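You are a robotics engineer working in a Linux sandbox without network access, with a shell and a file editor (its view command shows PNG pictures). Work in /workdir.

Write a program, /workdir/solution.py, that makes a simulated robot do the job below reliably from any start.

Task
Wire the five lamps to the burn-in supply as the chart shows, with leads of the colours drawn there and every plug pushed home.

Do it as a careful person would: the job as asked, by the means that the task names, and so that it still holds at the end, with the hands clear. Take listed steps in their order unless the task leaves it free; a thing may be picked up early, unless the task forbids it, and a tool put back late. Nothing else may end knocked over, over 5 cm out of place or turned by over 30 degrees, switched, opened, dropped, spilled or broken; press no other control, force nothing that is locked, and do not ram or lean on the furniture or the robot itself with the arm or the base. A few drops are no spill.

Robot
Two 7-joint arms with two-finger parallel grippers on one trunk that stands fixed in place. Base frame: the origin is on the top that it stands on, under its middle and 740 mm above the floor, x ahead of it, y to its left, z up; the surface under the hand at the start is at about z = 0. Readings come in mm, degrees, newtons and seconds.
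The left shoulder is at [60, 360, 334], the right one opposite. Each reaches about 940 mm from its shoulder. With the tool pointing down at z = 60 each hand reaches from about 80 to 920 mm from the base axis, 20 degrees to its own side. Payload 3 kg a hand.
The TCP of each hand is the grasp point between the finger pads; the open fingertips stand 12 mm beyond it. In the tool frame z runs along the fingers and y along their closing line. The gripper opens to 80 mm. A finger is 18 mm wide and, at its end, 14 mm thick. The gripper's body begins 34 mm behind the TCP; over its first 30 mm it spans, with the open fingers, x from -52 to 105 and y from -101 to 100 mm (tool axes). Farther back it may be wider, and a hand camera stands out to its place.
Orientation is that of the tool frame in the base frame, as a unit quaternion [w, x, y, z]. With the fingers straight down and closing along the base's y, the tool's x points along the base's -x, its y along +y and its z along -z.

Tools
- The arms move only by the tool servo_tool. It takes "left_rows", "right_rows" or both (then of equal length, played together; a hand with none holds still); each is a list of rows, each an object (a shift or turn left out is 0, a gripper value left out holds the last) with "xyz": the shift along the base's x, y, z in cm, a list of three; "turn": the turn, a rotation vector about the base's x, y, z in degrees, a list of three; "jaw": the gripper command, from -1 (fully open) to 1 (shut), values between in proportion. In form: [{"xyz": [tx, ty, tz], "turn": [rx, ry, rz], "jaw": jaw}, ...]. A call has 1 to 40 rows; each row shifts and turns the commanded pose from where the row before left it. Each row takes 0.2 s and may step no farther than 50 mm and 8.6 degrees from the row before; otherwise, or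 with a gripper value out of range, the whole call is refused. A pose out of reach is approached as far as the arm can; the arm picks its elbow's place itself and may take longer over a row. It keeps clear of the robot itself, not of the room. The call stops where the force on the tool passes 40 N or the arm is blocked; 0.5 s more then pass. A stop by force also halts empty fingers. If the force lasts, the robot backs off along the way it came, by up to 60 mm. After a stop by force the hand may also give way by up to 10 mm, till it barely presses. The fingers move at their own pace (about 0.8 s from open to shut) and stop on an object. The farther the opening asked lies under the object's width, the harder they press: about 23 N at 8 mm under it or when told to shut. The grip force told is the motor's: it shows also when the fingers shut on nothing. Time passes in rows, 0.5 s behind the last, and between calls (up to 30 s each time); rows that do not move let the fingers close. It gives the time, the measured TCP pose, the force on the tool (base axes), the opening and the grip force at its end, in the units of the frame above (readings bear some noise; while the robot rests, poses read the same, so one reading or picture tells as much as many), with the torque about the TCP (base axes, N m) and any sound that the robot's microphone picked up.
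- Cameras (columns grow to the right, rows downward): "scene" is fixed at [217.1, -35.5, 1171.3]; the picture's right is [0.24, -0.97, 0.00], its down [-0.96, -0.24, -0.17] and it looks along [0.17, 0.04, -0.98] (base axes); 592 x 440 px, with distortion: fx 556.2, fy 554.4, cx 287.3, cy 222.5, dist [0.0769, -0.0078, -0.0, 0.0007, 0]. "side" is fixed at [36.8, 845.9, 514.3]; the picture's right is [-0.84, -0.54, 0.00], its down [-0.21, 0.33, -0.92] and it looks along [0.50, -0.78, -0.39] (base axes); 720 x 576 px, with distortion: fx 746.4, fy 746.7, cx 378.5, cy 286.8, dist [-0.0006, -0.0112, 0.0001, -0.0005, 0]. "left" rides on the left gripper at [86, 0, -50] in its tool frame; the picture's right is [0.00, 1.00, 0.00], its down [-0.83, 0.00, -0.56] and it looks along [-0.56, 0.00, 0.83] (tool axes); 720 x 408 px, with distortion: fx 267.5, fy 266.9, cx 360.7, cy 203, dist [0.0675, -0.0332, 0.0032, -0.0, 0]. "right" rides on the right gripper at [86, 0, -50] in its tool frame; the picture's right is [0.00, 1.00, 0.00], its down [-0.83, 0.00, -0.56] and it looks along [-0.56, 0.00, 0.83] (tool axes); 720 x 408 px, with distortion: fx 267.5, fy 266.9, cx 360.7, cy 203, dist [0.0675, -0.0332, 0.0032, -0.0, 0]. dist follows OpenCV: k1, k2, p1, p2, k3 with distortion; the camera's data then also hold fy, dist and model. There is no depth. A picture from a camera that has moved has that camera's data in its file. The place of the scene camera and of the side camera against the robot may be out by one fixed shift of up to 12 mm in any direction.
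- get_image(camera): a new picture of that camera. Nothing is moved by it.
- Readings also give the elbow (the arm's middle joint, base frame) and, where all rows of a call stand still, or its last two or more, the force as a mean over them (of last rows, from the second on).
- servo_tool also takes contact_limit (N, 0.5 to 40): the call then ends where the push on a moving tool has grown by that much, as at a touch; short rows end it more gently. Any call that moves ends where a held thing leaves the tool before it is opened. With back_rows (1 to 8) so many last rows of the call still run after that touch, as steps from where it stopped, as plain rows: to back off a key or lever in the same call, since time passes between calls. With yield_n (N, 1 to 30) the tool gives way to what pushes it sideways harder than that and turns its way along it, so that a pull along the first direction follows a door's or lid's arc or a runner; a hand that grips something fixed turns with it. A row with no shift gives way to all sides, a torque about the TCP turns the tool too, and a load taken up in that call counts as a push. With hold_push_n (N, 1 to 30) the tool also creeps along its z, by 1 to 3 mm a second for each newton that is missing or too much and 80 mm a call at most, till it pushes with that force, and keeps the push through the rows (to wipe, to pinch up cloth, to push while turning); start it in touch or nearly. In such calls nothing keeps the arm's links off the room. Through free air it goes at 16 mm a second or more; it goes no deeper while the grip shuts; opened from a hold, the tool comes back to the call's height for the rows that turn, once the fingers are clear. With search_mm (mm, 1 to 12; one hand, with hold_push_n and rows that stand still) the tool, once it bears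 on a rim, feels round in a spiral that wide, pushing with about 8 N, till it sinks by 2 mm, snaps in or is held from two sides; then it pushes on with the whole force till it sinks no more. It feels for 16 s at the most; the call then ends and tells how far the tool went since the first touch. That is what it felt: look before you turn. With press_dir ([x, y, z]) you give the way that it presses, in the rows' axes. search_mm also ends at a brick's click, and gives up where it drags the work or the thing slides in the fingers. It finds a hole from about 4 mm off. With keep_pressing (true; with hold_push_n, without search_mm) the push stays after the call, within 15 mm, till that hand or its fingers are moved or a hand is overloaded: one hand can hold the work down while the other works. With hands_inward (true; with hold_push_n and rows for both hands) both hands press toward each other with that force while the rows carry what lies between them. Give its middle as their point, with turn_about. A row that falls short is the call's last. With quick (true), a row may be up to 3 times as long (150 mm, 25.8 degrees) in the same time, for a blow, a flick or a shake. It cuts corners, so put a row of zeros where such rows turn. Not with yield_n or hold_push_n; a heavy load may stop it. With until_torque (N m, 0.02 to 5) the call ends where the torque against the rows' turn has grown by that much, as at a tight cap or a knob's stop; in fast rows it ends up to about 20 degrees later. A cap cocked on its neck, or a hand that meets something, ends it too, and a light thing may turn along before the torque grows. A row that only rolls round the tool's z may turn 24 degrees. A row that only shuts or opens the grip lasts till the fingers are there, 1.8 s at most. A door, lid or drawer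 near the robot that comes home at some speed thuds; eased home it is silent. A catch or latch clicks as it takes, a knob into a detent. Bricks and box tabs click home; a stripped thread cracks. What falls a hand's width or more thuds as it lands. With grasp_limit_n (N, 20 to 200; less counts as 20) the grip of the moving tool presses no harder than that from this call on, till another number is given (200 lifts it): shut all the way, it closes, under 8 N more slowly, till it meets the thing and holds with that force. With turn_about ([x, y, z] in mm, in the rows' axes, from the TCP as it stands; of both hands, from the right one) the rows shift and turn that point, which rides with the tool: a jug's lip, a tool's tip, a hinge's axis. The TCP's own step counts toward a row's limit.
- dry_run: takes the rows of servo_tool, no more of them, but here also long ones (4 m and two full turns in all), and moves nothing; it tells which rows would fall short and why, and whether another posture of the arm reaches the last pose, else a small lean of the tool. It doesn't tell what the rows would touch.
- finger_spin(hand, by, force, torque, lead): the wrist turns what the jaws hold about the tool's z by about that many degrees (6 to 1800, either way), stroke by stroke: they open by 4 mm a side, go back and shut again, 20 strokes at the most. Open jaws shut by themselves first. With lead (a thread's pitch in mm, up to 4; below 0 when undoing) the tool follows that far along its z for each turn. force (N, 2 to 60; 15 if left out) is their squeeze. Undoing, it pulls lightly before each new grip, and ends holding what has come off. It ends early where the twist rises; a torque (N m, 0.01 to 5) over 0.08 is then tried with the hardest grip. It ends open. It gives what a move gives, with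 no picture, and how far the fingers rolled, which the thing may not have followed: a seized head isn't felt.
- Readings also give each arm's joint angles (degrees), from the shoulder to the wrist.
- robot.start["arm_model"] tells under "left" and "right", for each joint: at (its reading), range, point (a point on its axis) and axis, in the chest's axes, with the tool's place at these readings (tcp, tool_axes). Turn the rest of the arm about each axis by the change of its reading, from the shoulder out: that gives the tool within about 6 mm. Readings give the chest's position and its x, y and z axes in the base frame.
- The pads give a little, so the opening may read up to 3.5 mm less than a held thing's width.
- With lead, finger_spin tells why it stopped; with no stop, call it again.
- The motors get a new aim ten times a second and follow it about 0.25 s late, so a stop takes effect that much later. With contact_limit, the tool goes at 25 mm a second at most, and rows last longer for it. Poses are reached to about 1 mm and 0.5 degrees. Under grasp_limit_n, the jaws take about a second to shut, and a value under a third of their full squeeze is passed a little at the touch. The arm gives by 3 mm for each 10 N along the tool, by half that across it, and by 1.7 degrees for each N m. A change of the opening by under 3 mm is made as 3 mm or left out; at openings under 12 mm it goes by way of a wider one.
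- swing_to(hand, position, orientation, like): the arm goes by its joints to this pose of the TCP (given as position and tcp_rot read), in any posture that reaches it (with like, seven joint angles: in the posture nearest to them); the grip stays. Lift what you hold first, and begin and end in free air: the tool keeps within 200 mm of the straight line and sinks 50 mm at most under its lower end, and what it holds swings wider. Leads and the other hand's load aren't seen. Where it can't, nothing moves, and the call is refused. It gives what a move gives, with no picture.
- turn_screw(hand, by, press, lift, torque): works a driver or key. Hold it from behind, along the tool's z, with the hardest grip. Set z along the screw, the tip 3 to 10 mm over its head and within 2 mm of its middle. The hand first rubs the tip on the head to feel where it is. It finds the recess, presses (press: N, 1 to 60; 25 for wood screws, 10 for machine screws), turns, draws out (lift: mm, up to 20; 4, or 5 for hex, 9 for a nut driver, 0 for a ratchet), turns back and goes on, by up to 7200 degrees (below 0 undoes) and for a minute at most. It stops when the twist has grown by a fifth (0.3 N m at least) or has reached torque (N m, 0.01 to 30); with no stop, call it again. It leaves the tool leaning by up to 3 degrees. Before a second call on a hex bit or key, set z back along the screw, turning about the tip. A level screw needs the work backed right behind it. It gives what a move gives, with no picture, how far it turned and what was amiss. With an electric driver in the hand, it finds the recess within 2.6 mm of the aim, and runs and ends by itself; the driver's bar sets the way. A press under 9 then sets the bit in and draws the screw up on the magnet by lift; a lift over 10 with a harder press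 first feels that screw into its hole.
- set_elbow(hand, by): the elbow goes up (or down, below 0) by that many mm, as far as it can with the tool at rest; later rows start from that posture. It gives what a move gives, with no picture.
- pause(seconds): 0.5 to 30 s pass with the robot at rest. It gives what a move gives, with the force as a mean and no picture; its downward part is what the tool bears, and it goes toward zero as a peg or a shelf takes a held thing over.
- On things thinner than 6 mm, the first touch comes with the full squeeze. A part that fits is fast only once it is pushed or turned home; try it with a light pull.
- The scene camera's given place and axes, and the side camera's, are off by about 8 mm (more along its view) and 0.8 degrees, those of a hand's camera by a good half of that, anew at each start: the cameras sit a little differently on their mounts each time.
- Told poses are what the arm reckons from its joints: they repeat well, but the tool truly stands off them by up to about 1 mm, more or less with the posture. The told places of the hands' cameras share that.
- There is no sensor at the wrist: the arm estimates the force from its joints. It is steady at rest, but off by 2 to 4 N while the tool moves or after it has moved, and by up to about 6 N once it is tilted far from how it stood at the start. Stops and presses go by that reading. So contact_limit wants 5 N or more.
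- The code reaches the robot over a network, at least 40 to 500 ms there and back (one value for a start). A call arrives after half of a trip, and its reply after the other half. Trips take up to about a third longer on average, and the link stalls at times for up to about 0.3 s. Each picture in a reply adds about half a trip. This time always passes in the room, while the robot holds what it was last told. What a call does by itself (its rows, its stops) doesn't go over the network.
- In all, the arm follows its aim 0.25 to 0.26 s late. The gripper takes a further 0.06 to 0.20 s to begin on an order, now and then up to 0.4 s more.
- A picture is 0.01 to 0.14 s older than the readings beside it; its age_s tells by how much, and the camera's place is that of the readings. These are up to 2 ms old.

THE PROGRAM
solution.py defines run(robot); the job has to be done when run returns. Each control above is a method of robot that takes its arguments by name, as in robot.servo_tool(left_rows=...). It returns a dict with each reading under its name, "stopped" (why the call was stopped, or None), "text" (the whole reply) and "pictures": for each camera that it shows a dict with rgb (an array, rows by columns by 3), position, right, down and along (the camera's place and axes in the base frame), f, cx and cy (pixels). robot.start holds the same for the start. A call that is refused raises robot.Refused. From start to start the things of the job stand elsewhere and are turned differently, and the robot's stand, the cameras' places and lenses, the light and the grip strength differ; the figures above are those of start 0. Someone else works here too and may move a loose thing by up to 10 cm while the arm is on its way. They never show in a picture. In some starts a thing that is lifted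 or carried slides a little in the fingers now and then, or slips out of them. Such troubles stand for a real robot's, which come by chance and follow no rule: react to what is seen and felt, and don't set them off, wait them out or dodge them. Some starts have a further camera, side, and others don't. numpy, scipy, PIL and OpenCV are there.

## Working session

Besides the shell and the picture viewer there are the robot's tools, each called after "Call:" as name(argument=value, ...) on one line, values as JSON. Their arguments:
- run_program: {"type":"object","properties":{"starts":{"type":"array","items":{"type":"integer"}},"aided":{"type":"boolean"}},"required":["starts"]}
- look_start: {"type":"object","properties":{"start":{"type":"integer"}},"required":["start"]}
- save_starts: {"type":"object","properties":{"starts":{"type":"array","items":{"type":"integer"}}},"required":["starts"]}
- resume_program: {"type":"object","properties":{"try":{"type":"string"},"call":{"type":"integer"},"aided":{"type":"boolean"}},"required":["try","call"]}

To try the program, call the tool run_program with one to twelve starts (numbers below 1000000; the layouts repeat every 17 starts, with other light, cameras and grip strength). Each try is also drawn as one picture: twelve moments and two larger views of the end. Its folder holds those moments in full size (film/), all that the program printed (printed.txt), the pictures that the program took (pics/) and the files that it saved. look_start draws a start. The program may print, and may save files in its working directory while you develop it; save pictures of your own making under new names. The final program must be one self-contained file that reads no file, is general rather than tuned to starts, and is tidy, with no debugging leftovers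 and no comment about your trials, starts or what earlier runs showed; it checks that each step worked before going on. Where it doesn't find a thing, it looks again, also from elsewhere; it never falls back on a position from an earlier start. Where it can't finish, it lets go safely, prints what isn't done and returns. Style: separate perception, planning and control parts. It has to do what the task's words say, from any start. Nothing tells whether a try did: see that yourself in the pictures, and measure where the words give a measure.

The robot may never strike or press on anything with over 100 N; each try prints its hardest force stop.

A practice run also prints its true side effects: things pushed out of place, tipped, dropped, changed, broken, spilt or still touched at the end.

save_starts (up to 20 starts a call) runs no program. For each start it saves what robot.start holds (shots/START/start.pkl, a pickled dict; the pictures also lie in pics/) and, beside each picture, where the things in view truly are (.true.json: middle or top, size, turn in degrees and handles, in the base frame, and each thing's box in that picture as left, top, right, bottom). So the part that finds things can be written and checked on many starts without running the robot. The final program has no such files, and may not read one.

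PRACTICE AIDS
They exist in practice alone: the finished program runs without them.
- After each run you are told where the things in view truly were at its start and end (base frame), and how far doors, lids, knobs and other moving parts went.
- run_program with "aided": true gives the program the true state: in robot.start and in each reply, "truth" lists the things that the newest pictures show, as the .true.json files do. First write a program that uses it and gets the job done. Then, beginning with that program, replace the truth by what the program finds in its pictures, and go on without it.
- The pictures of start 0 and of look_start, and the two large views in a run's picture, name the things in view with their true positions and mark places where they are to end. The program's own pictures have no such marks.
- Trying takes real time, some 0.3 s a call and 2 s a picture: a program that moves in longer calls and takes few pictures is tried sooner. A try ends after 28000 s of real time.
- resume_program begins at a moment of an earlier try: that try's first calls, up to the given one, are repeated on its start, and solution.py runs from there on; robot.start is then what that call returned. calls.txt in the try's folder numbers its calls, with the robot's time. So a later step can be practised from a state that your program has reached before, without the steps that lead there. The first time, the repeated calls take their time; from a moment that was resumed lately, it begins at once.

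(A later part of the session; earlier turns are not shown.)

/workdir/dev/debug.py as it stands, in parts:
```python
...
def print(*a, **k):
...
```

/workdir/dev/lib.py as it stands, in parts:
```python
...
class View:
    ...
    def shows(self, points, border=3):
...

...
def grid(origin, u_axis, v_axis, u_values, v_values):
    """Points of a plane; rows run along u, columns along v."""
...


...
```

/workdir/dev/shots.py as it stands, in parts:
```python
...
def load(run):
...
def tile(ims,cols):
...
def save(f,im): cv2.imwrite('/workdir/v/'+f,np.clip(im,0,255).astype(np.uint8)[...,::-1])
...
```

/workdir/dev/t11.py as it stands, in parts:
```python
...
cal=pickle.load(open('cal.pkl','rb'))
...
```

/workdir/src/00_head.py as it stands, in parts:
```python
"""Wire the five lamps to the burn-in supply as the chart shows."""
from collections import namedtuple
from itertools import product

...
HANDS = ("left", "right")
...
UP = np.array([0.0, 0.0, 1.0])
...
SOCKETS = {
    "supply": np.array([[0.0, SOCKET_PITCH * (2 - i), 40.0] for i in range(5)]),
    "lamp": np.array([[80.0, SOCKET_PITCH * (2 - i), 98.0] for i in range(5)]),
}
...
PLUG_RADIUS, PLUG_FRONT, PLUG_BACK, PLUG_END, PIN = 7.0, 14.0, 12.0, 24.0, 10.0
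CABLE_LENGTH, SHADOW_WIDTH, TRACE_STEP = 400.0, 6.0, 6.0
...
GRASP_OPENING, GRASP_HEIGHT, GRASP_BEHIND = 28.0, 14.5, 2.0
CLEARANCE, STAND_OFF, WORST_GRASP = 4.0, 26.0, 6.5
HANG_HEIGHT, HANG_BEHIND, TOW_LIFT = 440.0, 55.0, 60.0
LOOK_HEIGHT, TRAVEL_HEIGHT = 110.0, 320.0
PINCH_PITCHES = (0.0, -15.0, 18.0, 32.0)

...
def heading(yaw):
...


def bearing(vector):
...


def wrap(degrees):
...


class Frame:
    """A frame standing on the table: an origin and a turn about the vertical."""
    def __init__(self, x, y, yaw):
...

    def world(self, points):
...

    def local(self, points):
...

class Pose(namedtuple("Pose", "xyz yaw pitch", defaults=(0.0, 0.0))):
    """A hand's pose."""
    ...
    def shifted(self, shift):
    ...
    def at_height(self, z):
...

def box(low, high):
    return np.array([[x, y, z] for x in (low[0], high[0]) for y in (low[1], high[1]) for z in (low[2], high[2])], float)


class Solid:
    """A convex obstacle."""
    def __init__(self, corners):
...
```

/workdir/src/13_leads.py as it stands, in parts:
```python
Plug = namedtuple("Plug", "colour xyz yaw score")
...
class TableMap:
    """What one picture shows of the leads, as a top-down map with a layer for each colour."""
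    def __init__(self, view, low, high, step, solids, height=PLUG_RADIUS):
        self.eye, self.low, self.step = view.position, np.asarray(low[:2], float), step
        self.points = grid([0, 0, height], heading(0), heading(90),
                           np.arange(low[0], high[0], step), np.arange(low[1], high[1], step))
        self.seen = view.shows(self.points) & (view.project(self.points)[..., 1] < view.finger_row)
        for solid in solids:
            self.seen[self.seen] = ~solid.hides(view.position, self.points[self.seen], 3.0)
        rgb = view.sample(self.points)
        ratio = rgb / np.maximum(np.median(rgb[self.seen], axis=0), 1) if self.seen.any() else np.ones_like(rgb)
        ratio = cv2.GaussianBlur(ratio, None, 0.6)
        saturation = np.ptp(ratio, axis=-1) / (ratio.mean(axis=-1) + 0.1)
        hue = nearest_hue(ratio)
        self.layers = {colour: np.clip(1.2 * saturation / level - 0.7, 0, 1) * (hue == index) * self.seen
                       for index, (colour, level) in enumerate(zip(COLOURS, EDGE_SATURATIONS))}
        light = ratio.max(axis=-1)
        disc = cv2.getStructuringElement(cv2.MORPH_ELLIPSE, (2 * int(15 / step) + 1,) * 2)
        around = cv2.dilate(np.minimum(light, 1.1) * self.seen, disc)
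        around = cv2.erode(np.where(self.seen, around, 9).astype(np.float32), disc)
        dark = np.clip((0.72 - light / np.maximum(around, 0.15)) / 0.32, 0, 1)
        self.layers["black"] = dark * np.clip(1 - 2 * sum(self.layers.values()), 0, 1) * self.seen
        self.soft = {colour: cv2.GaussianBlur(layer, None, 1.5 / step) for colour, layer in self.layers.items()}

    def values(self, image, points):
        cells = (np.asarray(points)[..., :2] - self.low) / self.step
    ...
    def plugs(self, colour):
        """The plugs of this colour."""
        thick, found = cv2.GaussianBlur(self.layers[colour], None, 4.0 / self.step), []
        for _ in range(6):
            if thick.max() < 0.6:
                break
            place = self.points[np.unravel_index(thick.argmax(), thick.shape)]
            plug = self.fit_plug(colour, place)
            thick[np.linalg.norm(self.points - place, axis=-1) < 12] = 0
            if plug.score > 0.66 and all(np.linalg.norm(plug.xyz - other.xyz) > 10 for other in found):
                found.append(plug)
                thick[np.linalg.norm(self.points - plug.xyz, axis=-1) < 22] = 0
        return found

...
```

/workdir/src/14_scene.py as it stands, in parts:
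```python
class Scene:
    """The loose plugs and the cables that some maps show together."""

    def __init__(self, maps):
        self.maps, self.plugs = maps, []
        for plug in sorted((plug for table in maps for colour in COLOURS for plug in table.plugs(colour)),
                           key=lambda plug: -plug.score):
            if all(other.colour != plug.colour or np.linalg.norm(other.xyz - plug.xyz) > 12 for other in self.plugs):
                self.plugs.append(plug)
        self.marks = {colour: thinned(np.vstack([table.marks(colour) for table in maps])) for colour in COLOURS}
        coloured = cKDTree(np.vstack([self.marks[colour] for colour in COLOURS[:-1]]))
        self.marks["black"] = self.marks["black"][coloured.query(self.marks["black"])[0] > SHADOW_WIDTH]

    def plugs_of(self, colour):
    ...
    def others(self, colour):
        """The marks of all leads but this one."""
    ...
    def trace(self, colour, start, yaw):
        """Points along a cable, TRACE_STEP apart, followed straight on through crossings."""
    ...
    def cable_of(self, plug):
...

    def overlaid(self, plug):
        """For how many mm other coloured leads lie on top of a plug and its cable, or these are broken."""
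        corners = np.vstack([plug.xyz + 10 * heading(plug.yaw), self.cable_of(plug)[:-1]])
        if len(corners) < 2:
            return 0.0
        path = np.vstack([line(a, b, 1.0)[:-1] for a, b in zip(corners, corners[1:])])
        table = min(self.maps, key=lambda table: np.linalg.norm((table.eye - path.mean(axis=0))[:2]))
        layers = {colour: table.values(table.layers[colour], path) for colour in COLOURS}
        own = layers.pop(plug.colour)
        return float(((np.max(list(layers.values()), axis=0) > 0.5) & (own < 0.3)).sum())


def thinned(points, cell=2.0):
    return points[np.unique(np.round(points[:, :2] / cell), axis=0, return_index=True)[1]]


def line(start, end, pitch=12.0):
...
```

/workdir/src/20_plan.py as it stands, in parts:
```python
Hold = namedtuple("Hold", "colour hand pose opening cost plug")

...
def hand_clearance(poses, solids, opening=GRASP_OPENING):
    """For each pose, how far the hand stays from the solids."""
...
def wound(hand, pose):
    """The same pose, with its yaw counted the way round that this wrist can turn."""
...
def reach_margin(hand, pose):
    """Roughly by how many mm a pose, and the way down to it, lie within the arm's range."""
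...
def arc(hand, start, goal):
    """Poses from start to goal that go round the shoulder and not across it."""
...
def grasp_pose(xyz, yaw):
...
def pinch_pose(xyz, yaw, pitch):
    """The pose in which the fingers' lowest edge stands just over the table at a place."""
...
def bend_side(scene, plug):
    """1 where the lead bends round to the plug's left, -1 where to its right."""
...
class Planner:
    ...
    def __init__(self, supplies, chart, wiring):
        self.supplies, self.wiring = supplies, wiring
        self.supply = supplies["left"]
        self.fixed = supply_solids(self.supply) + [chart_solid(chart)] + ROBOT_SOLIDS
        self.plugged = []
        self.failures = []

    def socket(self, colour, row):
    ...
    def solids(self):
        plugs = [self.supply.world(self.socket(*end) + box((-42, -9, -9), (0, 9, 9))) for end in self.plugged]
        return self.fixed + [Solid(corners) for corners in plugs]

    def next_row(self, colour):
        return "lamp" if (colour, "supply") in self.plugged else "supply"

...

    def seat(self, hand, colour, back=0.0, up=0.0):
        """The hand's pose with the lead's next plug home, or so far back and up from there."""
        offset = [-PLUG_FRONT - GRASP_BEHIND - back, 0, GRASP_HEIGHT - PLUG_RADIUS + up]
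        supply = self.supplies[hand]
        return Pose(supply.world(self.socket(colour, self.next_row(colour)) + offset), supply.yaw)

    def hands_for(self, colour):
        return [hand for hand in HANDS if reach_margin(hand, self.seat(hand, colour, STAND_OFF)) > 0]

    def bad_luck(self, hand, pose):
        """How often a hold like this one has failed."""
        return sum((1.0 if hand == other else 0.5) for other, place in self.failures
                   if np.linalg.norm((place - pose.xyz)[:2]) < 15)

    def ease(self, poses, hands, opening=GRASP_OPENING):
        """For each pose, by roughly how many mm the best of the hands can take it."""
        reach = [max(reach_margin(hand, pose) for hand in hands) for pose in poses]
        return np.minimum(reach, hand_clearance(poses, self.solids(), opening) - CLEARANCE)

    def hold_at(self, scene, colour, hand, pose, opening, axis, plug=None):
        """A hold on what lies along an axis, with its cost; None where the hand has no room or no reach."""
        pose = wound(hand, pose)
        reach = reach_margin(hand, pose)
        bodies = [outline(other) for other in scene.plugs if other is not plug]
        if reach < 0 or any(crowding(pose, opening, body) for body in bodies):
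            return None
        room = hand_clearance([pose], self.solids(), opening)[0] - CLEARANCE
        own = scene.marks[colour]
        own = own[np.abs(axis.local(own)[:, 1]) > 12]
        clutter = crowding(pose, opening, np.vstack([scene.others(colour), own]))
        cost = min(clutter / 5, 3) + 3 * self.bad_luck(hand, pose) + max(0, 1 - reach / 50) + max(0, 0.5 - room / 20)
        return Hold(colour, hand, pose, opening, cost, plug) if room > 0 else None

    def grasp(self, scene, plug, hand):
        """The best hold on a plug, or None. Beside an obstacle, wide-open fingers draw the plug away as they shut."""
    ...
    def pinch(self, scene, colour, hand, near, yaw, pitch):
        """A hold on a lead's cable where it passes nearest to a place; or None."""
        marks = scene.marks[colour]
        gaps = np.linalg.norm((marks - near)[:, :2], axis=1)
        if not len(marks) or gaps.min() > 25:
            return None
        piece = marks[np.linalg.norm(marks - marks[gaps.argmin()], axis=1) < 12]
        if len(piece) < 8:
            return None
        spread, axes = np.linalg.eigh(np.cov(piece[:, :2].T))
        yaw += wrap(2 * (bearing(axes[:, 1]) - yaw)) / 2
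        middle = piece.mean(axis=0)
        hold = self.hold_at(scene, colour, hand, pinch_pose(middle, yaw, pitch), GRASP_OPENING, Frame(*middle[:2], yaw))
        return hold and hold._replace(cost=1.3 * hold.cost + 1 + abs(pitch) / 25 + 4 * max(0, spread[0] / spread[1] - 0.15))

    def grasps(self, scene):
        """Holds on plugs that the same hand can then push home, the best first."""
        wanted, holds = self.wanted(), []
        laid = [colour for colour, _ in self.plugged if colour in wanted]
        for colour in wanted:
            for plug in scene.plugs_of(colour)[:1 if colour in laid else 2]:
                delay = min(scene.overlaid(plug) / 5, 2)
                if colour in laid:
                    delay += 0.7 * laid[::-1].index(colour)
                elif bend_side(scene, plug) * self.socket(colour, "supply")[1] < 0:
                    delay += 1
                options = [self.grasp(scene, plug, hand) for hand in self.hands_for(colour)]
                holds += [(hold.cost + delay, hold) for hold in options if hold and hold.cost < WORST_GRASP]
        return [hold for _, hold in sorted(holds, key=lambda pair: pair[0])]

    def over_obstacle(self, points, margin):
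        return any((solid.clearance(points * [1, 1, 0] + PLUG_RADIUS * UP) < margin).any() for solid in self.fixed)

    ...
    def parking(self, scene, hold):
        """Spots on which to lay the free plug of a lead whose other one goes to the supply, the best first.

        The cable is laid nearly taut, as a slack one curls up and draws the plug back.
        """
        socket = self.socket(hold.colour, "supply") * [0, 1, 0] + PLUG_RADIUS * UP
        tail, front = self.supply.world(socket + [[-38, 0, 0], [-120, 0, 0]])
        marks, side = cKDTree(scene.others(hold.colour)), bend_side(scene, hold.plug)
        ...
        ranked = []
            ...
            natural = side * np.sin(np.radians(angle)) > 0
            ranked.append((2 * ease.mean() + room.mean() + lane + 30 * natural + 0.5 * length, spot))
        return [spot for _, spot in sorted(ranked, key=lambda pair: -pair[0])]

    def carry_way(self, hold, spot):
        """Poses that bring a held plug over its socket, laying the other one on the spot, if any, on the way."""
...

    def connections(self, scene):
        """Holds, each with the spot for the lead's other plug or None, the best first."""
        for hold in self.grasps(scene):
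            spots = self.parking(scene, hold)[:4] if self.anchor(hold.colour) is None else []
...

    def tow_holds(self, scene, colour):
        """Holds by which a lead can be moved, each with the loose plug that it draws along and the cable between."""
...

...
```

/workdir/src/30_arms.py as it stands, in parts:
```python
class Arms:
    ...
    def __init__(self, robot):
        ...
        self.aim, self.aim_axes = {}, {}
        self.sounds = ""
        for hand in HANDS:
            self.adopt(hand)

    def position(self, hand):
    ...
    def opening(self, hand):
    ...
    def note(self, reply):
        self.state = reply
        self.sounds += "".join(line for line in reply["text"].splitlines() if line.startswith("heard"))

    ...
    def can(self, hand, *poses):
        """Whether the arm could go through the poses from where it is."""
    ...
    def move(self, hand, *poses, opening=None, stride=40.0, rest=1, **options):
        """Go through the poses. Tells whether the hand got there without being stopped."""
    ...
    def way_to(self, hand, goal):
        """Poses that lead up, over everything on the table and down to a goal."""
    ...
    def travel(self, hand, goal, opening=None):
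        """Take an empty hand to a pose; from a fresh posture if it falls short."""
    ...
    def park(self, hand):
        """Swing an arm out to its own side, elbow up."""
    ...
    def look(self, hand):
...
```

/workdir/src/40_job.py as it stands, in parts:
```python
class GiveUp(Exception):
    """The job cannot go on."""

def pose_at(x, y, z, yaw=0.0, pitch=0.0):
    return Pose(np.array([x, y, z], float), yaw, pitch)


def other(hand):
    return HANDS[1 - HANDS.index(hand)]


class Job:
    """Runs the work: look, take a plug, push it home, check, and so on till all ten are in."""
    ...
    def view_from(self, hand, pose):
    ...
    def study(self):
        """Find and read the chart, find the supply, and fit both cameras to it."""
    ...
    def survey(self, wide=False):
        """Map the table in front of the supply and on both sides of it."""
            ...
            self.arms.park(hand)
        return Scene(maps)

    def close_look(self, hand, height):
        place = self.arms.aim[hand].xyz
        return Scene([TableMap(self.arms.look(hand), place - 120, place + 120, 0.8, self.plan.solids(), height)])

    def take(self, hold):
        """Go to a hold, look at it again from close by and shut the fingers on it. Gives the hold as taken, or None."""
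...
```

View /workdir/v/a.png

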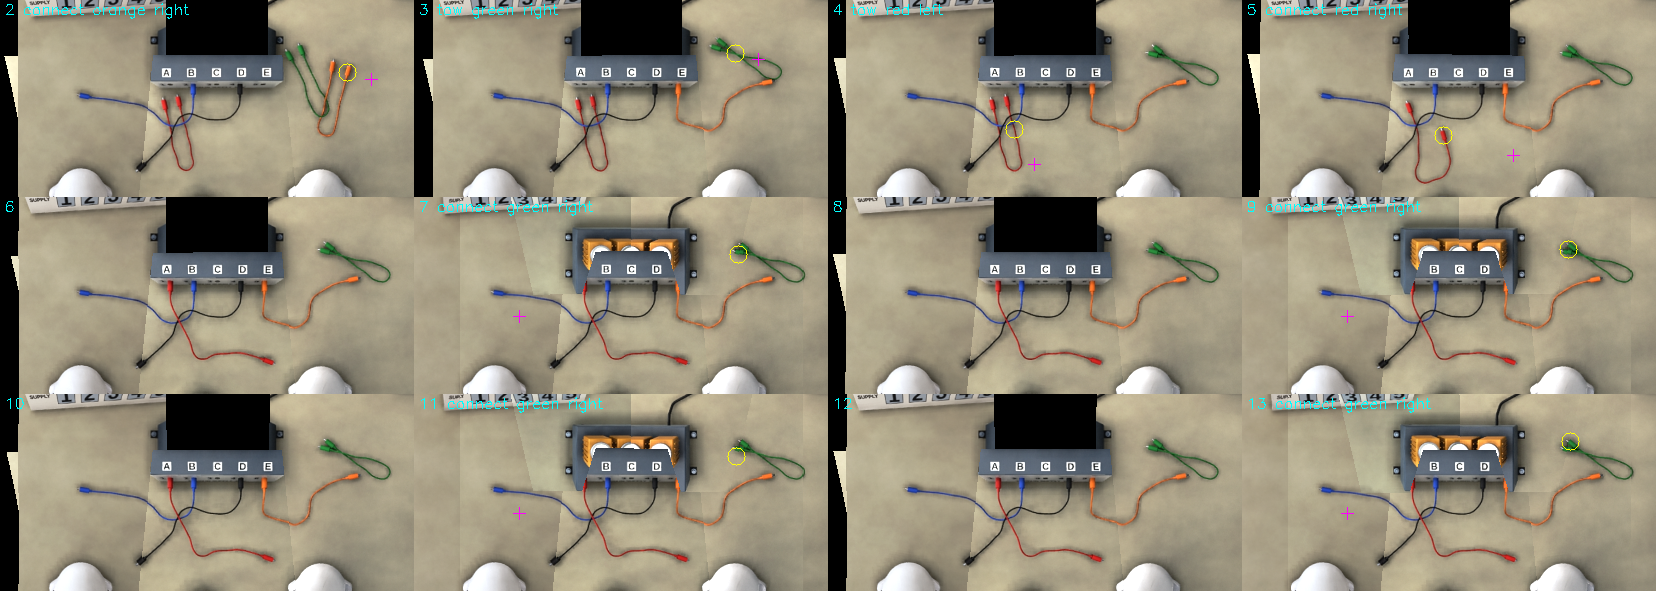

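```bash
cd /workdir/dev; cat shots.py; cat > t12.py <<'E'
from lib import *; from shots import *
L=load('010_start0'); S=[s for s in L if 'survey' in s['by']]
a=S[-3]['pic']['rgb']; print(S[-3]['pic']['position'])
L2=load('010_start4'); S2=[s for s in L2 if 'survey' in s['by']]
ims=[cv2.resize(a[60:408,160:560],None,fx=2,fy=2,interpolation=cv2.INTER_CUBIC)]
import glob
sc=[cv2.resize(cv2.imread(f)[...,::-1],None,fx=.39,fy=.39) for f in sorted(glob.glob('/workdir/shots/*/pics/*scene.png'))[:12]]
print(len(sc))
b=tile(sc,3); b=cv2.resize(b,(int(b.shape[1]*696/b.shape[0]),696))
save('a.png',np.hstack([ims[0],b]))
E
python3 t12.py
```

```text
import pickle,cv2,numpy as np
def load(run):
    L=pickle.load(open(f'/workdir/runs/{run}/shots.pkl','rb'))
    for s in L: s['pic']['rgb']=cv2.imdecode(s['pic'].pop('png'),1)
    return L
def tile(ims,cols):
    H=max(i.shape[0] for i in ims);W=max(i.shape[1] for i in ims)
    ims=[cv2.copyMakeBorder(i,0,H-i.shape[0],0,W-i.shape[1],0) for i in ims]
    while len(ims)%cols: ims.append(ims[0]*0)
    return np.vstack([np.hstack(ims[i:i+cols]) for i in range(0,len(ims),cols)])
def save(f,im): cv2.imwrite('/workdir/v/'+f,np.clip(im,0,255).astype(np.uint8)[...,::-1])
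RUNS=[f'006_start{i}' for i in (1,2,3,4,5,8,9,10,11,14,15,16)]
[261.5 -50.6 463.9]
12
```

View /workdir/v/a.png

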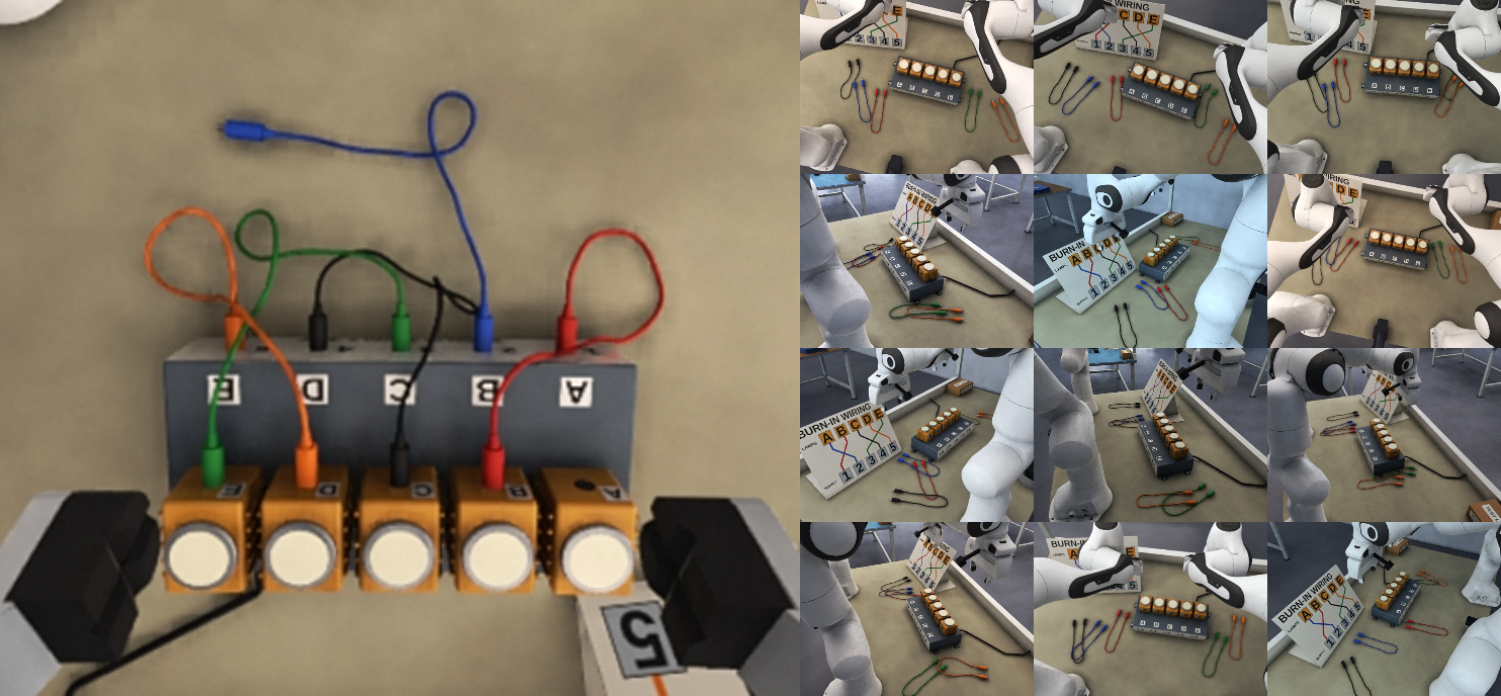

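```bash
cd /workdir; cp -r src dev/src_rev2; python3 - <<'E'
import re
def sub(f,a,b,n=1):
    s=open(f).read(); assert s.count(a)>=1,(f,a); open(f,'w').write(s.replace(a,b) if n==0 else s.replace(a,b,n))
def cut(f,a,b,new):
    s=open(f).read(); i=s.index(a); j=s.index(b,i) if b else len(s); open(f,'w').write(s[:i]+new+s[j:])

f='src/13_leads.py'
sub(f,"""for colour, layer in self.layers.items()}
""","""for colour, layer in self.layers.items()}
        self.thick = {colour: cv2.GaussianBlur(layer, None, 4.0 / step) for colour, layer in self.layers.items()}
""")
sub(f,"thick, found = cv2.GaussianBlur(self.layers[colour], None, 4.0 / self.step), []","thick, found = self.thick[colour].copy(), []")
open(f,'a').write('''def seat_cover(view, supply, row, index, colour):
    """How fully a socket's place is covered by a plug of this colour, seen from above."""
    socket = SOCKETS[row][index]
    middle = supply.world([-40, 0, 0])
    table = TableMap(view, middle - [160, 220, 0], middle + [160, 220, 0], 1.0, [], socket[2])
    body = supply.world(grid(socket, -heading(0), heading(90), np.arange(6.0, 25.0), np.arange(-4.0, 5.0)))
    return float(table.values(table.layers[colour], body).mean())


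''')

f='src/14_scene.py'
sub(f,"def __init__(self, maps):","def __init__(self, maps, supply):")
sub(f,"""        self.marks["black"] = self.marks["black"][coloured.query(self.marks["black"])[0] > SHADOW_WIDTH]
""","""        x, y, _ = supply.local(self.marks["black"]).T
        power_cord = (x > 165) & (y > -450) & (y < 150)
        self.marks["black"] = self.marks["black"][~power_cord & (coloured.query(self.marks["black"])[0] > SHADOW_WIDTH)]
""")
cut(f,"    def overlaid(","def thinned",'''    def piece(self, colour, near):
        """The middle and bearing of the cable where it passes a place, and how unlike a line it is there; or None."""
        marks = self.marks[colour]
        gaps = np.linalg.norm((marks - near)[:, :2], axis=1)
        if not len(marks) or gaps.min() > 25:
            return None
        piece = marks[np.linalg.norm(marks - marks[gaps.argmin()], axis=1) < 12]
        if len(piece) < 8:
            return None
        spread, axes = np.linalg.eigh(np.cov(piece[:, :2].T))
        return piece.mean(axis=0), bearing(axes[:, 1]), spread[0] / spread[1]

    def length_to_plug(self, colour, start, yaw):
        """How far it is along a cable to the middle of a plug; infinite where none shows."""
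        path = self.trace(colour, start, yaw)
        thick = np.max([table.values(table.thick[colour], path) for table in self.maps], axis=0) > 0.74
        return thick.argmax() * TRACE_STEP + PLUG_RADIUS if thick.any() else np.inf


''')

f='src/20_plan.py'
sub(f,'''Hold = namedtuple("Hold", "colour hand pose opening cost plug")''',
'''class Hold(namedtuple("Hold", "colour hand pose opening cost plug ahead", defaults=(None, 0.0))):
    """A hand's hold on a plug, or on the cable with the nearer plug so far ahead (behind, below zero)."""

    @property
    def place(self):
        return self.plug.xyz if self.plug else self.pose.xyz''')
sub(f,'''        self.plugged = []
        self.failures = []
''','''        self.in_socket = {(colour, row): Solid(self.supply.world(self.socket(colour, row) + box((-42, -9, -9), (0, 9, 9))))
                          for colour in COLOURS for row in SOCKETS}
        self.plugged = []
        self.failures = []
        self.used_spots = []
''')
cut(f,"        plugs = [self.supply.world(self.socket(*end)","    def next_row",'''        return self.fixed + [self.in_socket[end] for end in self.plugged]

''')
cut(f,"    def seat(","    def hands_for",'''    def seat(self, hand, colour, back=0.0, up=0.0, row=None):
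        """The hand's pose with a plug of the lead home, the next one if no row is given; or so far back and up."""
        offset = [-PLUG_FRONT - GRASP_BEHIND - back, 0, GRASP_HEIGHT - PLUG_RADIUS + up]
        supply = self.supplies[hand]
        return Pose(supply.world(self.socket(colour, row or self.next_row(colour)) + offset), supply.yaw)

    def seated_hold(self, colour, row):
        """A hold on a plug that is in its socket."""
        hand = max(HANDS, key=lambda hand: reach_margin(hand, self.seat(hand, colour, STAND_OFF, row=row)))
        pose = self.seat(hand, colour, row=row)
        return Hold(colour, hand, pose, GRASP_OPENING, 0.0, Plug(colour, pose.xyz, pose.yaw, 1.0))

''')
cut(f,"    def bad_luck(","    def ease(",'''    def bad_luck(self, hand, place):
        """How often a hold near this place has failed."""
        return sum((1.0 if hand == hold.hand else 0.5) for hold in self.failures
                   if np.linalg.norm((hold.place - place)[:2]) < 15)

''')
sub(f,"3 * self.bad_luck(hand, pose)","3 * self.bad_luck(hand, axis.origin)")
cut(f,"        marks = scene.marks[colour]\n        gaps","    def grasps(",'''        piece = scene.piece(colour, near)
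        if not piece:
            return None
        middle, along, blur = piece
        yaw += wrap(2 * (along - yaw)) / 2
        hold = self.hold_at(scene, colour, hand, pinch_pose(middle, yaw, pitch), GRASP_OPENING, Frame(*middle[:2], yaw))
        return hold and hold._replace(cost=1.3 * hold.cost + 1 + abs(pitch) / 25 + 4 * max(0, blur - 0.15))

''')
cut(f,"    def grasps(","    def over_obstacle",'''    def grasps(self, scene, worst):
        """Holds on plugs that the same hand can then push home, the best first."""
        wanted, holds = self.wanted(), []
        laid = [colour for colour, _ in self.plugged if colour in wanted]
        for colour in wanted:
            for plug in scene.plugs_of(colour)[:1 if colour in laid else 2]:
                if colour in laid:
                    delay = 0.7 * laid[::-1].index(colour)
                else:
                    delay = 1.0 * (bend_side(scene, plug) * self.socket(colour, "supply")[1] < 0)
                options = [self.grasp(scene, plug, hand) for hand in self.hands_for(colour)]
                holds += [(hold.cost + delay, hold) for hold in options if hold and hold.cost < worst]
        return [hold for _, hold in sorted(holds, key=lambda pair: pair[0])]

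''')
sub(f,'''            ranked.append((2 * ease.mean() + room.mean() + lane + 30 * natural + 0.5 * length, spot))''',
'''            used = sum(colour == hold.colour and np.linalg.norm(spot - old) < 120 for colour, old in self.used_spots)
            ranked.append((2 * ease.mean() + room.mean() + lane + 30 * natural + 0.5 * length - 60 * used, spot))''')
sub(f,'''    def connections(self, scene):''','''    def connections(self, scene, worst):''')
sub(f,'''self.grasps(scene):''','''self.grasps(scene, worst):''')
cut(f,"    def tow_holds(",None,'''    def handles(self, scene, colour):
        """Holds by which a lead can be laid elsewhere: on a loose plug, or on the cable near one."""
        free = self.anchor(colour) is None
        holds = [self.grasp(scene, plug, hand) for plug in scene.plugs_of(colour)[:2 if free else 1] for hand in HANDS]
        for piece in filter(None, (scene.piece(colour, place) for place in thinned(scene.marks[colour], 16.0))):
            middle, yaw, _ = piece
            length, yaw = min((scene.length_to_plug(colour, middle, way), way) for way in (yaw, yaw + 180))
            doubt = length > CABLE_LENGTH * 0.6
            if length < 45 or length > 160 and not free:
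                continue
            for hand, sign, pitch in product(HANDS, (1, -1), PINCH_PITCHES):
                hold = self.pinch(scene, colour, hand, middle, yaw + 90 - 90 * sign, pitch)
                if hold:
                    holds.append(hold._replace(ahead=sign * (60.0 if doubt else length),
                                               cost=hold.cost + (3 if doubt else length / 100)))
        return [hold for hold in holds if hold and hold.cost < WORST_GRASP + 2]

    def landings(self, scene, colour):
        """Poses in which a loose plug of this lead would lie well to be grasped, each with its worth."""
        anchor = self.anchor(colour)
        if anchor is None:
            poses = [pose_at(x, y, PLUG_RADIUS, yaw) for x in range(200, 601, 50)
                     for y in range(-650, 651, 50) for yaw in range(-180, 180, 30)]
            roots = [pose.xyz - 300 * heading(pose.yaw) for pose in poses]
        else:
            tail = anchor * [1, 1, 0] + PLUG_RADIUS * UP
            front = self.supply.world([-120, self.supply.local(tail)[1], PLUG_RADIUS])
            spots = [tail + length * heading(self.supply.yaw + angle)
                     for angle in range(60, 301, 10) for length in (320, 280, 240)]
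            poses, roots = [Pose(spot, bearing(spot - front)) for spot in spots], [front] * len(spots)
        ease = self.ease([grasp_pose(pose.xyz, pose.yaw) for pose in poses], self.hands_for(colour))
        marks = cKDTree(scene.others(colour))
        plugs = cKDTree(np.array([plug.xyz for plug in scene.plugs if plug.colour != colour]).reshape(-1, 3))
        found = []
        for pose, root, margin in zip(poses, roots, ease):
            lane = line(pose.xyz, root)
            if margin > 0 and scene.seen(pose.xyz[None])[0] and not self.over_obstacle(lane, 20):
                gaps = marks.query(lane)[0]
                found.append((2 * min(margin, 40) + 1.5 * min(gaps[0], 50) + min(plugs.query(lane)[0].min(), 40)
                              - 2 * (gaps < 15).sum(), pose))
        return found

    def laying_way(self, hold, start, landing):
        """Poses that lift a hold and lay the lead out so that its nearer plug comes down at the landing; or None."""
        hand, slack, way = hold.hand, abs(hold.ahead), heading(landing.yaw)
        goal = wound(hand, Pose(np.r_[(landing.xyz - slack * way)[:2], hold.pose.xyz[2] + (1 if hold.plug else 4)],
                                landing.yaw + 180 * (hold.ahead < 0), hold.pose.pitch))
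        dangling = goal.shifted(0.9 * max(slack - 60, 0) * way + max(slack, 40) * UP)
        anchor = self.anchor(hold.colour)
        if anchor is None:
            height = max(HANG_HEIGHT - slack, dangling.xyz[2])
            over = dangling.shifted(-0.8 * (height - dangling.xyz[2]) * way).at_height(height)
        else:
            over = dangling.at_height(max(dangling.xyz[2], TOW_HEIGHT))
        if min(reach_margin(hand, pose) for pose in (over, dangling, goal)) < 10:
            return None
        top = start.at_height(over.xyz[2])
        poses = [top, *arc(hand, top, over), *arc(hand, over, dangling), goal]
        if anchor is not None:
            tether = max(CABLE_LENGTH - slack - 20, np.linalg.norm(start.xyz - anchor) + 15)
            if max(np.linalg.norm(pose.xyz - anchor) for pose in poses) > tether:
                return None
        return poses if hand_clearance(poses[1:], self.solids()).min() > 0 else None

    def layings(self, hold, start, landings):
        """Landings with the ways to them, the best first."""
        def worth(entry):
            value, pose = entry
            twist = wound(hold.hand, pose._replace(yaw=pose.yaw + 180 * (hold.ahead < 0))).yaw - start.yaw
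            return value - 0.05 * np.linalg.norm(pose.xyz - start.xyz) - 0.15 * abs(twist)

        for entry in sorted(landings, key=worth, reverse=True):
            way = self.laying_way(hold, start, entry[1])
            if way:
                yield worth(entry), entry[1], way

    def moves(self, scene, worst):
        """Holds, each with a landing for its plug and the way there, the best first."""
        holds = [hold for colour in self.wanted() for hold in self.handles(scene, colour) if hold.cost < worst]
        landings = {colour: self.landings(scene, colour) for colour in {hold.colour for hold in holds}}
        holds.sort(key=lambda hold: hold.cost)
        for first in range(0, min(len(holds), 48), 12):
            options = [(value - 25 * hold.cost, hold, landing, way) for hold in holds[first:first + 12]
                       for value, landing, way in islice(self.layings(hold, hold.pose, landings[hold.colour]), 2)]
            for _, hold, landing, way in sorted(options, key=lambda option: -option[0]):
                yield hold, landing, way


''')
f='src/00_head.py'
sub(f,"from itertools import product","from itertools import islice, product")
sub(f,"HANG_HEIGHT, HANG_BEHIND, TOW_LIFT = 440.0, 55.0, 60.0","HANG_HEIGHT, HANG_BEHIND, TOW_HEIGHT = 440.0, 55.0, 110.0")
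sub(f,"CLEARANCE, STAND_OFF, WORST_GRASP = 4.0, 26.0, 6.5","CLEARANCE, STAND_OFF = 4.0, 26.0\nFAIR_GRASP, WORST_GRASP = 4.0, 6.5")
sub(f,"def box(low, high):",'''def pose_at(x, y, z, yaw=0.0, pitch=0.0):
    return Pose(np.array([x, y, z], float), yaw, pitch)


def box(low, high):''')

f='src/30_arms.py'
sub(f,'''        self.sounds = ""
''','''        self.heard = Counter()
''')
sub(f,'''        self.sounds += "".join(line for line in reply["text"].splitlines() if line.startswith("heard"))''',
'''        for report in reply["text"].splitlines():
            if report.startswith("heard"):
                self.heard.update(re.findall("snap|pop", report))''')
sub('src/00_head.py',"from collections import namedtuple","import re\nfrom collections import Counter, namedtuple")

f='src/40_job.py'
cut(f,"def pose_at(","def other(","")
sub(f,"return Scene(maps)","return Scene(maps, self.plan.supply)")
sub(f,'''        return Scene([TableMap(self.arms.look(hand), place - 120, place + 120, 0.8, self.plan.solids(), height)])''',
'''        table = TableMap(self.arms.look(hand), place - 120, place + 120, 0.8, self.plan.solids(), height)
        return Scene([table], self.plan.supply)''')
cut(f,"    def take(",None,'''    def aim_at(self, hold):
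        """Hover over a hold and look at it again from close by. Gives the hold as it is seen now, or None."""
        arms, hand, colour = self.arms, hold.hand, hold.colour
        if not arms.travel(hand, hold.pose.at_height(LOOK_HEIGHT), opening=80):
            return None
        for _ in range(3):
            hover = arms.aim[hand]
            if hold.plug:
                scene = self.close_look(hand, PLUG_RADIUS)
                plug = min(scene.plugs_of(colour), key=lambda plug: np.linalg.norm(plug.xyz - hold.place), default=None)
                seen = plug and self.plan.grasp(scene, plug, hand)
            else:
                seen = self.plan.pinch(self.close_look(hand, 2.0), colour, hand, hold.place, hold.pose.yaw, hold.pose.pitch)
            print("  close", seen)
            if not seen or seen.cost > WORST_GRASP or abs(seen.pose.yaw - hover.yaw) > 60:
                return None
            hold = seen._replace(ahead=hold.ahead)
            if np.linalg.norm((hold.pose.xyz - hover.xyz)[:2]) < 30 and abs(hold.pose.yaw - hover.yaw) < 15:
                return hold
            if not arms.move(hand, hold.pose.at_height(LOOK_HEIGHT)):
                return None
        return None

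    def touch_down(self, hand, pose):
        self.arms.move(hand, pose.shifted(5 * UP), contact_limit=8)
        self.arms.move(hand, pose, contact_limit=8, stride=1.0)

    def shut_on(self, hold):
        """Lower the fingers round a hold and shut them. Tells whether they hold what they should."""
        arms, hand = self.arms, hold.hand
        if arms.move(hand, hold.pose.shifted(65 * UP), hold.pose.shifted(18 * UP), opening=hold.opening, stride=25):
            self.touch_down(hand, hold.pose)
            arms.move(hand, opening=0, rest=4)
            if self.holds(hold):
                return True
        self.let_go(hand)
        return False

    def take(self, hold):
        """Take a loose plug or a cable. Gives the hold as taken, or None."""
        self.last_hand = hold.hand
        seen = self.aim_at(hold)
        if seen and self.shut_on(seen):
            return seen
        self.plan.failures.append(hold)
        return None

    def take_seated(self, hold):
        """Take hold of a plug in its socket. Tells whether one is there."""
        self.last_hand = hold.hand
        self.arms.park(other(hold.hand))
        return self.arms.travel(hold.hand, hold.pose.shifted(65 * UP), opening=hold.opening) and self.shut_on(hold)

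    def holds(self, hold):
        low, high = (12.0, 14.6) if hold.plug else (1.5, 6.0)
        return low < self.arms.opening(hold.hand) < high

    def carry(self, hold, poses):
        return self.arms.move(hold.hand, *poses, stride=22) and self.holds(hold)

    def let_go(self, hand):
        self.arms.move(hand, opening=GRASP_OPENING, rest=3)
        self.arms.move(hand, self.arms.aim[hand].shifted(60 * UP), stride=20)

    def lay(self, hold, way):
        """Carry what is held along a way that ends on the table, and leave it there."""
        if self.carry(hold, [*way[:-1], way[-1].shifted(18 * UP)]):
            self.touch_down(hold.hand, way[-1])
            self.let_go(hold.hand)
            return True
        return False

    def set_down(self, scene, hold):
        """Get rid of a hold that could not be brought to its end."""
        arms, hand = self.arms, hold.hand
        if self.holds(hold):
            layings = self.plan.layings(hold, arms.aim[hand], self.plan.landings(scene, hold.colour))
            way = next((way for _, _, way in islice(layings, 8) if arms.can(hand, *way)), None)
            if way and self.lay(hold, way):
                return
        if self.holds(hold):
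            arms.move(hand, arms.aim[hand].at_height(GRASP_HEIGHT + 5), contact_limit=8)
        self.let_go(hand)

    def move_lead(self, scene, hold, landing):
        """Lay a lead out afresh, so that a plug of it can be grasped."""
        print(" tow", hold, landing)
        taken = self.take(hold)
        if taken:
            way = self.plan.laying_way(taken, self.arms.aim[hold.hand], landing)
            if not (way and self.lay(taken, way)):
                print("FAILED lay", hold.colour)
                self.set_down(scene, taken)

    def press(self, hand, seat):
        """Press a plug that is in its socket's mouth till it sinks no more."""
        self.arms.move(hand, rest=6, hold_push_n=25, press_dir=heading(seat.yaw).tolist())

    def push_home(self, hold):
        """Feel the held plug into its socket. Tells whether it snapped in at the right place."""
        arms, hand, colour = self.arms, hold.hand, hold.colour
        seat = self.plan.seat(hand, colour)
        axis, across = heading(seat.yaw), heading(seat.yaw + 90)
        if not self.carry(hold, [self.plan.seat(hand, colour, STAND_OFF)]):
            return False
        arms.look(hand)
        for sideways, up in ((0, 0), (0, 5), (0, -4)):
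            aim = seat.shifted(sideways * across + up * UP)
            if not (arms.move(hand, aim.shifted(-(PIN + 4) * axis), stride=10) and self.holds(hold)):
                break
            snaps = arms.heard["snap"]
            arms.move(hand, rest=3, hold_push_n=20, search_mm=5, press_dir=axis.tolist())
            if arms.heard["snap"] == snaps and (arms.position(hand) - seat.xyz) @ axis > -6:
                self.press(hand, seat)
                print("   pushed again")
            miss = Frame(*seat.xyz[:2], seat.yaw).local(arms.position(hand)) - seat.xyz[2] * UP
            print("   pushed", colour, hand, np.round(miss, 1), arms.heard["snap"] - snaps)
            if arms.heard["snap"] > snaps:
                return True
            arms.move(hand, arms.aim[hand].shifted(-(PIN + 4 + miss[0]) * axis), stride=10)
        arms.move(hand, self.plan.seat(hand, colour, STAND_OFF), stride=10)
        return False

    def deliver(self, scene, hold, spot):
        """Bring a held plug to its socket and push it home."""
        end = hold.colour, self.plan.next_row(hold.colour)
        if spot is not None:
            self.plan.used_spots.append((hold.colour, spot))
        if self.carry(hold, self.plan.carry_way(hold, spot)) and self.push_home(hold):
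            self.plan.plugged.append(end)
            self.let_go(hold.hand)
        else:
            print("FAILED", *end)
            self.set_down(scene, hold)

    def connect(self, scene, hold, spot):
        print(" connect", hold, self.plan.next_row(hold.colour), spot)
        taken = self.take(hold)
        if taken:
            self.arms.look(hold.hand)
            self.deliver(scene, taken, spot)

    def unplug(self, scene, colour):
        """Pull out a lead whose loose plug is out of reach, and lay it out afresh by its other one."""
        row = next(row for row in SOCKETS if (colour, row) in self.plan.plugged)
        print("UNPLUG", colour, row)
        hold, pops = self.plan.seated_hold(colour, row), self.arms.heard["pop"]
        if self.take_seated(hold):
            self.arms.move(hold.hand, self.plan.seat(hold.hand, colour, STAND_OFF, row=row), stride=5)
            self.arms.heard["pop"] = pops
            self.plan.plugged.remove((colour, row))
            self.set_down(scene, hold._replace(pose=hold.pose.at_height(GRASP_HEIGHT)))

    def reseat(self, end):
        """Feel whether a plug is still in its socket, and press it home. Tells whether it had come loose."""
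        hold, snaps = self.plan.seated_hold(*end), self.arms.heard["snap"]
        if not self.take_seated(hold):
            self.plan.plugged.remove(end)
            return True
        self.press(hold.hand, hold.pose)
        self.let_go(hold.hand)
        return self.arms.heard["snap"] > snaps

    def inspect(self):
        """Look whether the plugs are still in, and feel for as many more loose ones as were heard to pop."""
        plan, hand = self.plan, self.last_hand
        pops = self.arms.heard.pop("pop", 0)
        view = self.view_from(hand, Pose(plan.supply.world([65, 0, 330]), plan.supply.yaw, 25))
        cover = {(colour, row): seat_cover(view, plan.supplies[hand], row, plan.wiring[colour][row], colour)
                 for colour, row in plan.plugged}
        print("inspect", pops, [round(value, 2) for value in cover.values()])
        for end in sorted(cover, key=cover.get):
            if cover[end] < 0.1:
                plan.plugged.remove(end)
                pops -= 1
            elif cover[end] < 0.4 or pops > 0:
                pops -= self.reseat(end)
        self.arms.park(other(self.last_hand))

    def can_do(self, hold, way):
        return self.arms.can(hold.hand, *self.arms.way_to(hold.hand, hold.pose), *way)

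    def step(self):
        """Look at the table and do the most promising thing."""
        plan = self.plan
        for wide, worst in ((False, FAIR_GRASP), (True, WORST_GRASP)):
            scene = self.survey(wide)
            print(" scene", [(p.colour, *np.round(p.xyz[:2]).tolist(), round(p.yaw), round(p.score, 2), len(scene.cable_of(p))) for p in scene.plugs])
            for hold, spot in plan.connections(scene, worst):
                if self.can_do(hold, [*plan.carry_way(hold, spot), plan.seat(hold.hand, hold.colour, STAND_OFF)]):
                    return self.connect(scene, hold, spot)
            for hold, landing, way in plan.moves(scene, worst + 1):
                if self.can_do(hold, way):
                    return self.move_lead(scene, hold, landing)
        stuck = [colour for colour in plan.wanted() if plan.anchor(colour) is not None]
        if not stuck:
            raise GiveUp("no way was found to take the remaining leads")
        return self.unplug(scene, stuck[0])

    def work(self):
        self.study()
        for steps in range(MOST_STEPS):
            if self.arms.heard["pop"] or not self.plan.wanted():
                self.inspect()
            if not self.plan.wanted() and not self.arms.heard["pop"]:
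                print("done in", steps)
                return
            if self.plan.wanted():
                self.step()
        raise GiveUp("too many attempts failed")


def run(robot):
    job = Job(robot)
    try:
        job.work()
    except GiveUp as trouble:
        print("Not done:", trouble, job.plan and job.plan.wanted())
    for hand in HANDS:
        job.arms.park(hand)
''')
sub('src/00_head.py',"PINCH_PITCHES =","MOST_STEPS = 30\nPINCH_PITCHES =")
E
dev/build.sh dev/debug.py; cat dev/t11.py | head -30; python3 -c "
import pickle;d=pickle.load(open('dev/cal.pkl','rb'));print(type(d),list(d)[:2])"
```

```text
from lib import *; from shots import *
import time,sys
cal=pickle.load(open('cal.pkl','rb'))
PAL=np.array([[255,0,0],[255,160,0],[0,200,0],[0,80,255],[0,0,0]],float)
def draw(M):
    im=255-sum(M.layers[c][...,None]*(255-PAL[i]) for i,c in enumerate(COLOURS)); im[~M.seen]=190; return np.clip(im,0,255)
ims=[];E=[]
for r in RUNS:
    L=load(r); m=cal[r][0]; S=Frame(*cal[r][1][:2],cal[r][2])
    solids=supply_solids(S)+ROBOT_SOLIDS
    for k,s in enumerate(L):
        if s['tag']!='hover': continue
        v=View(s['pic'],m[s['cam']]); p=np.array(s['state'][s['cam']+'_position']); M=TableMap(v,p-55,p+55,0.7,solids)
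        t=min([t for t in s['truth'] if 'plug' in t['name']],key=lambda t:np.linalg.norm(t['centre'][:2]-p[:2]))
        if np.linalg.norm(t['centre'][:2]-p[:2])>15: continue
        c=t['name'].split()[0]; q=min(M.plugs(c),key=lambda q:np.linalg.norm(q.xyz-t['centre']),default=None)
        if q is None: print('miss',r,k,c); continue
        yaw=wrap(2*(t['yaw']+90))/2; d=Frame(*t['centre'][:2],yaw).local(q.xyz); e=[d[0],d[1],wrap(q.yaw-yaw),q.score]; E.append(e)
        a=np.hstack([v.sample(M.points),draw(M)]).astype(np.uint8).copy()
        for P,col in ((q.xyz,(0,255,255)),(t['centre'],(255,0,255))):
            u=((np.array(P)[:2]-M.low)/M.step).round().astype(int); cv2.circle(a,(u[1],u[0]),2,col,-1)
        a=a[::-1,::-1].copy(); cv2.putText(a,f'{r[9:]}/{k} {np.round(e,1)} {q.score:.2f}',(2,10),0,.35,(0,0,0)); ims.append((max(abs(e[0]),abs(e[2])/2),a))
print(len(E),np.round(np.percentile(E,[0,5,50,95,100],axis=0),2))
ims.sort(key=lambda a:-a[0]); save('a.png',cv2.resize(tile([a for _,a in ims[:12]],4),None,fx=1.4,fy=1.4))
<class 'dict'> ['006_start1', '006_start2']
```

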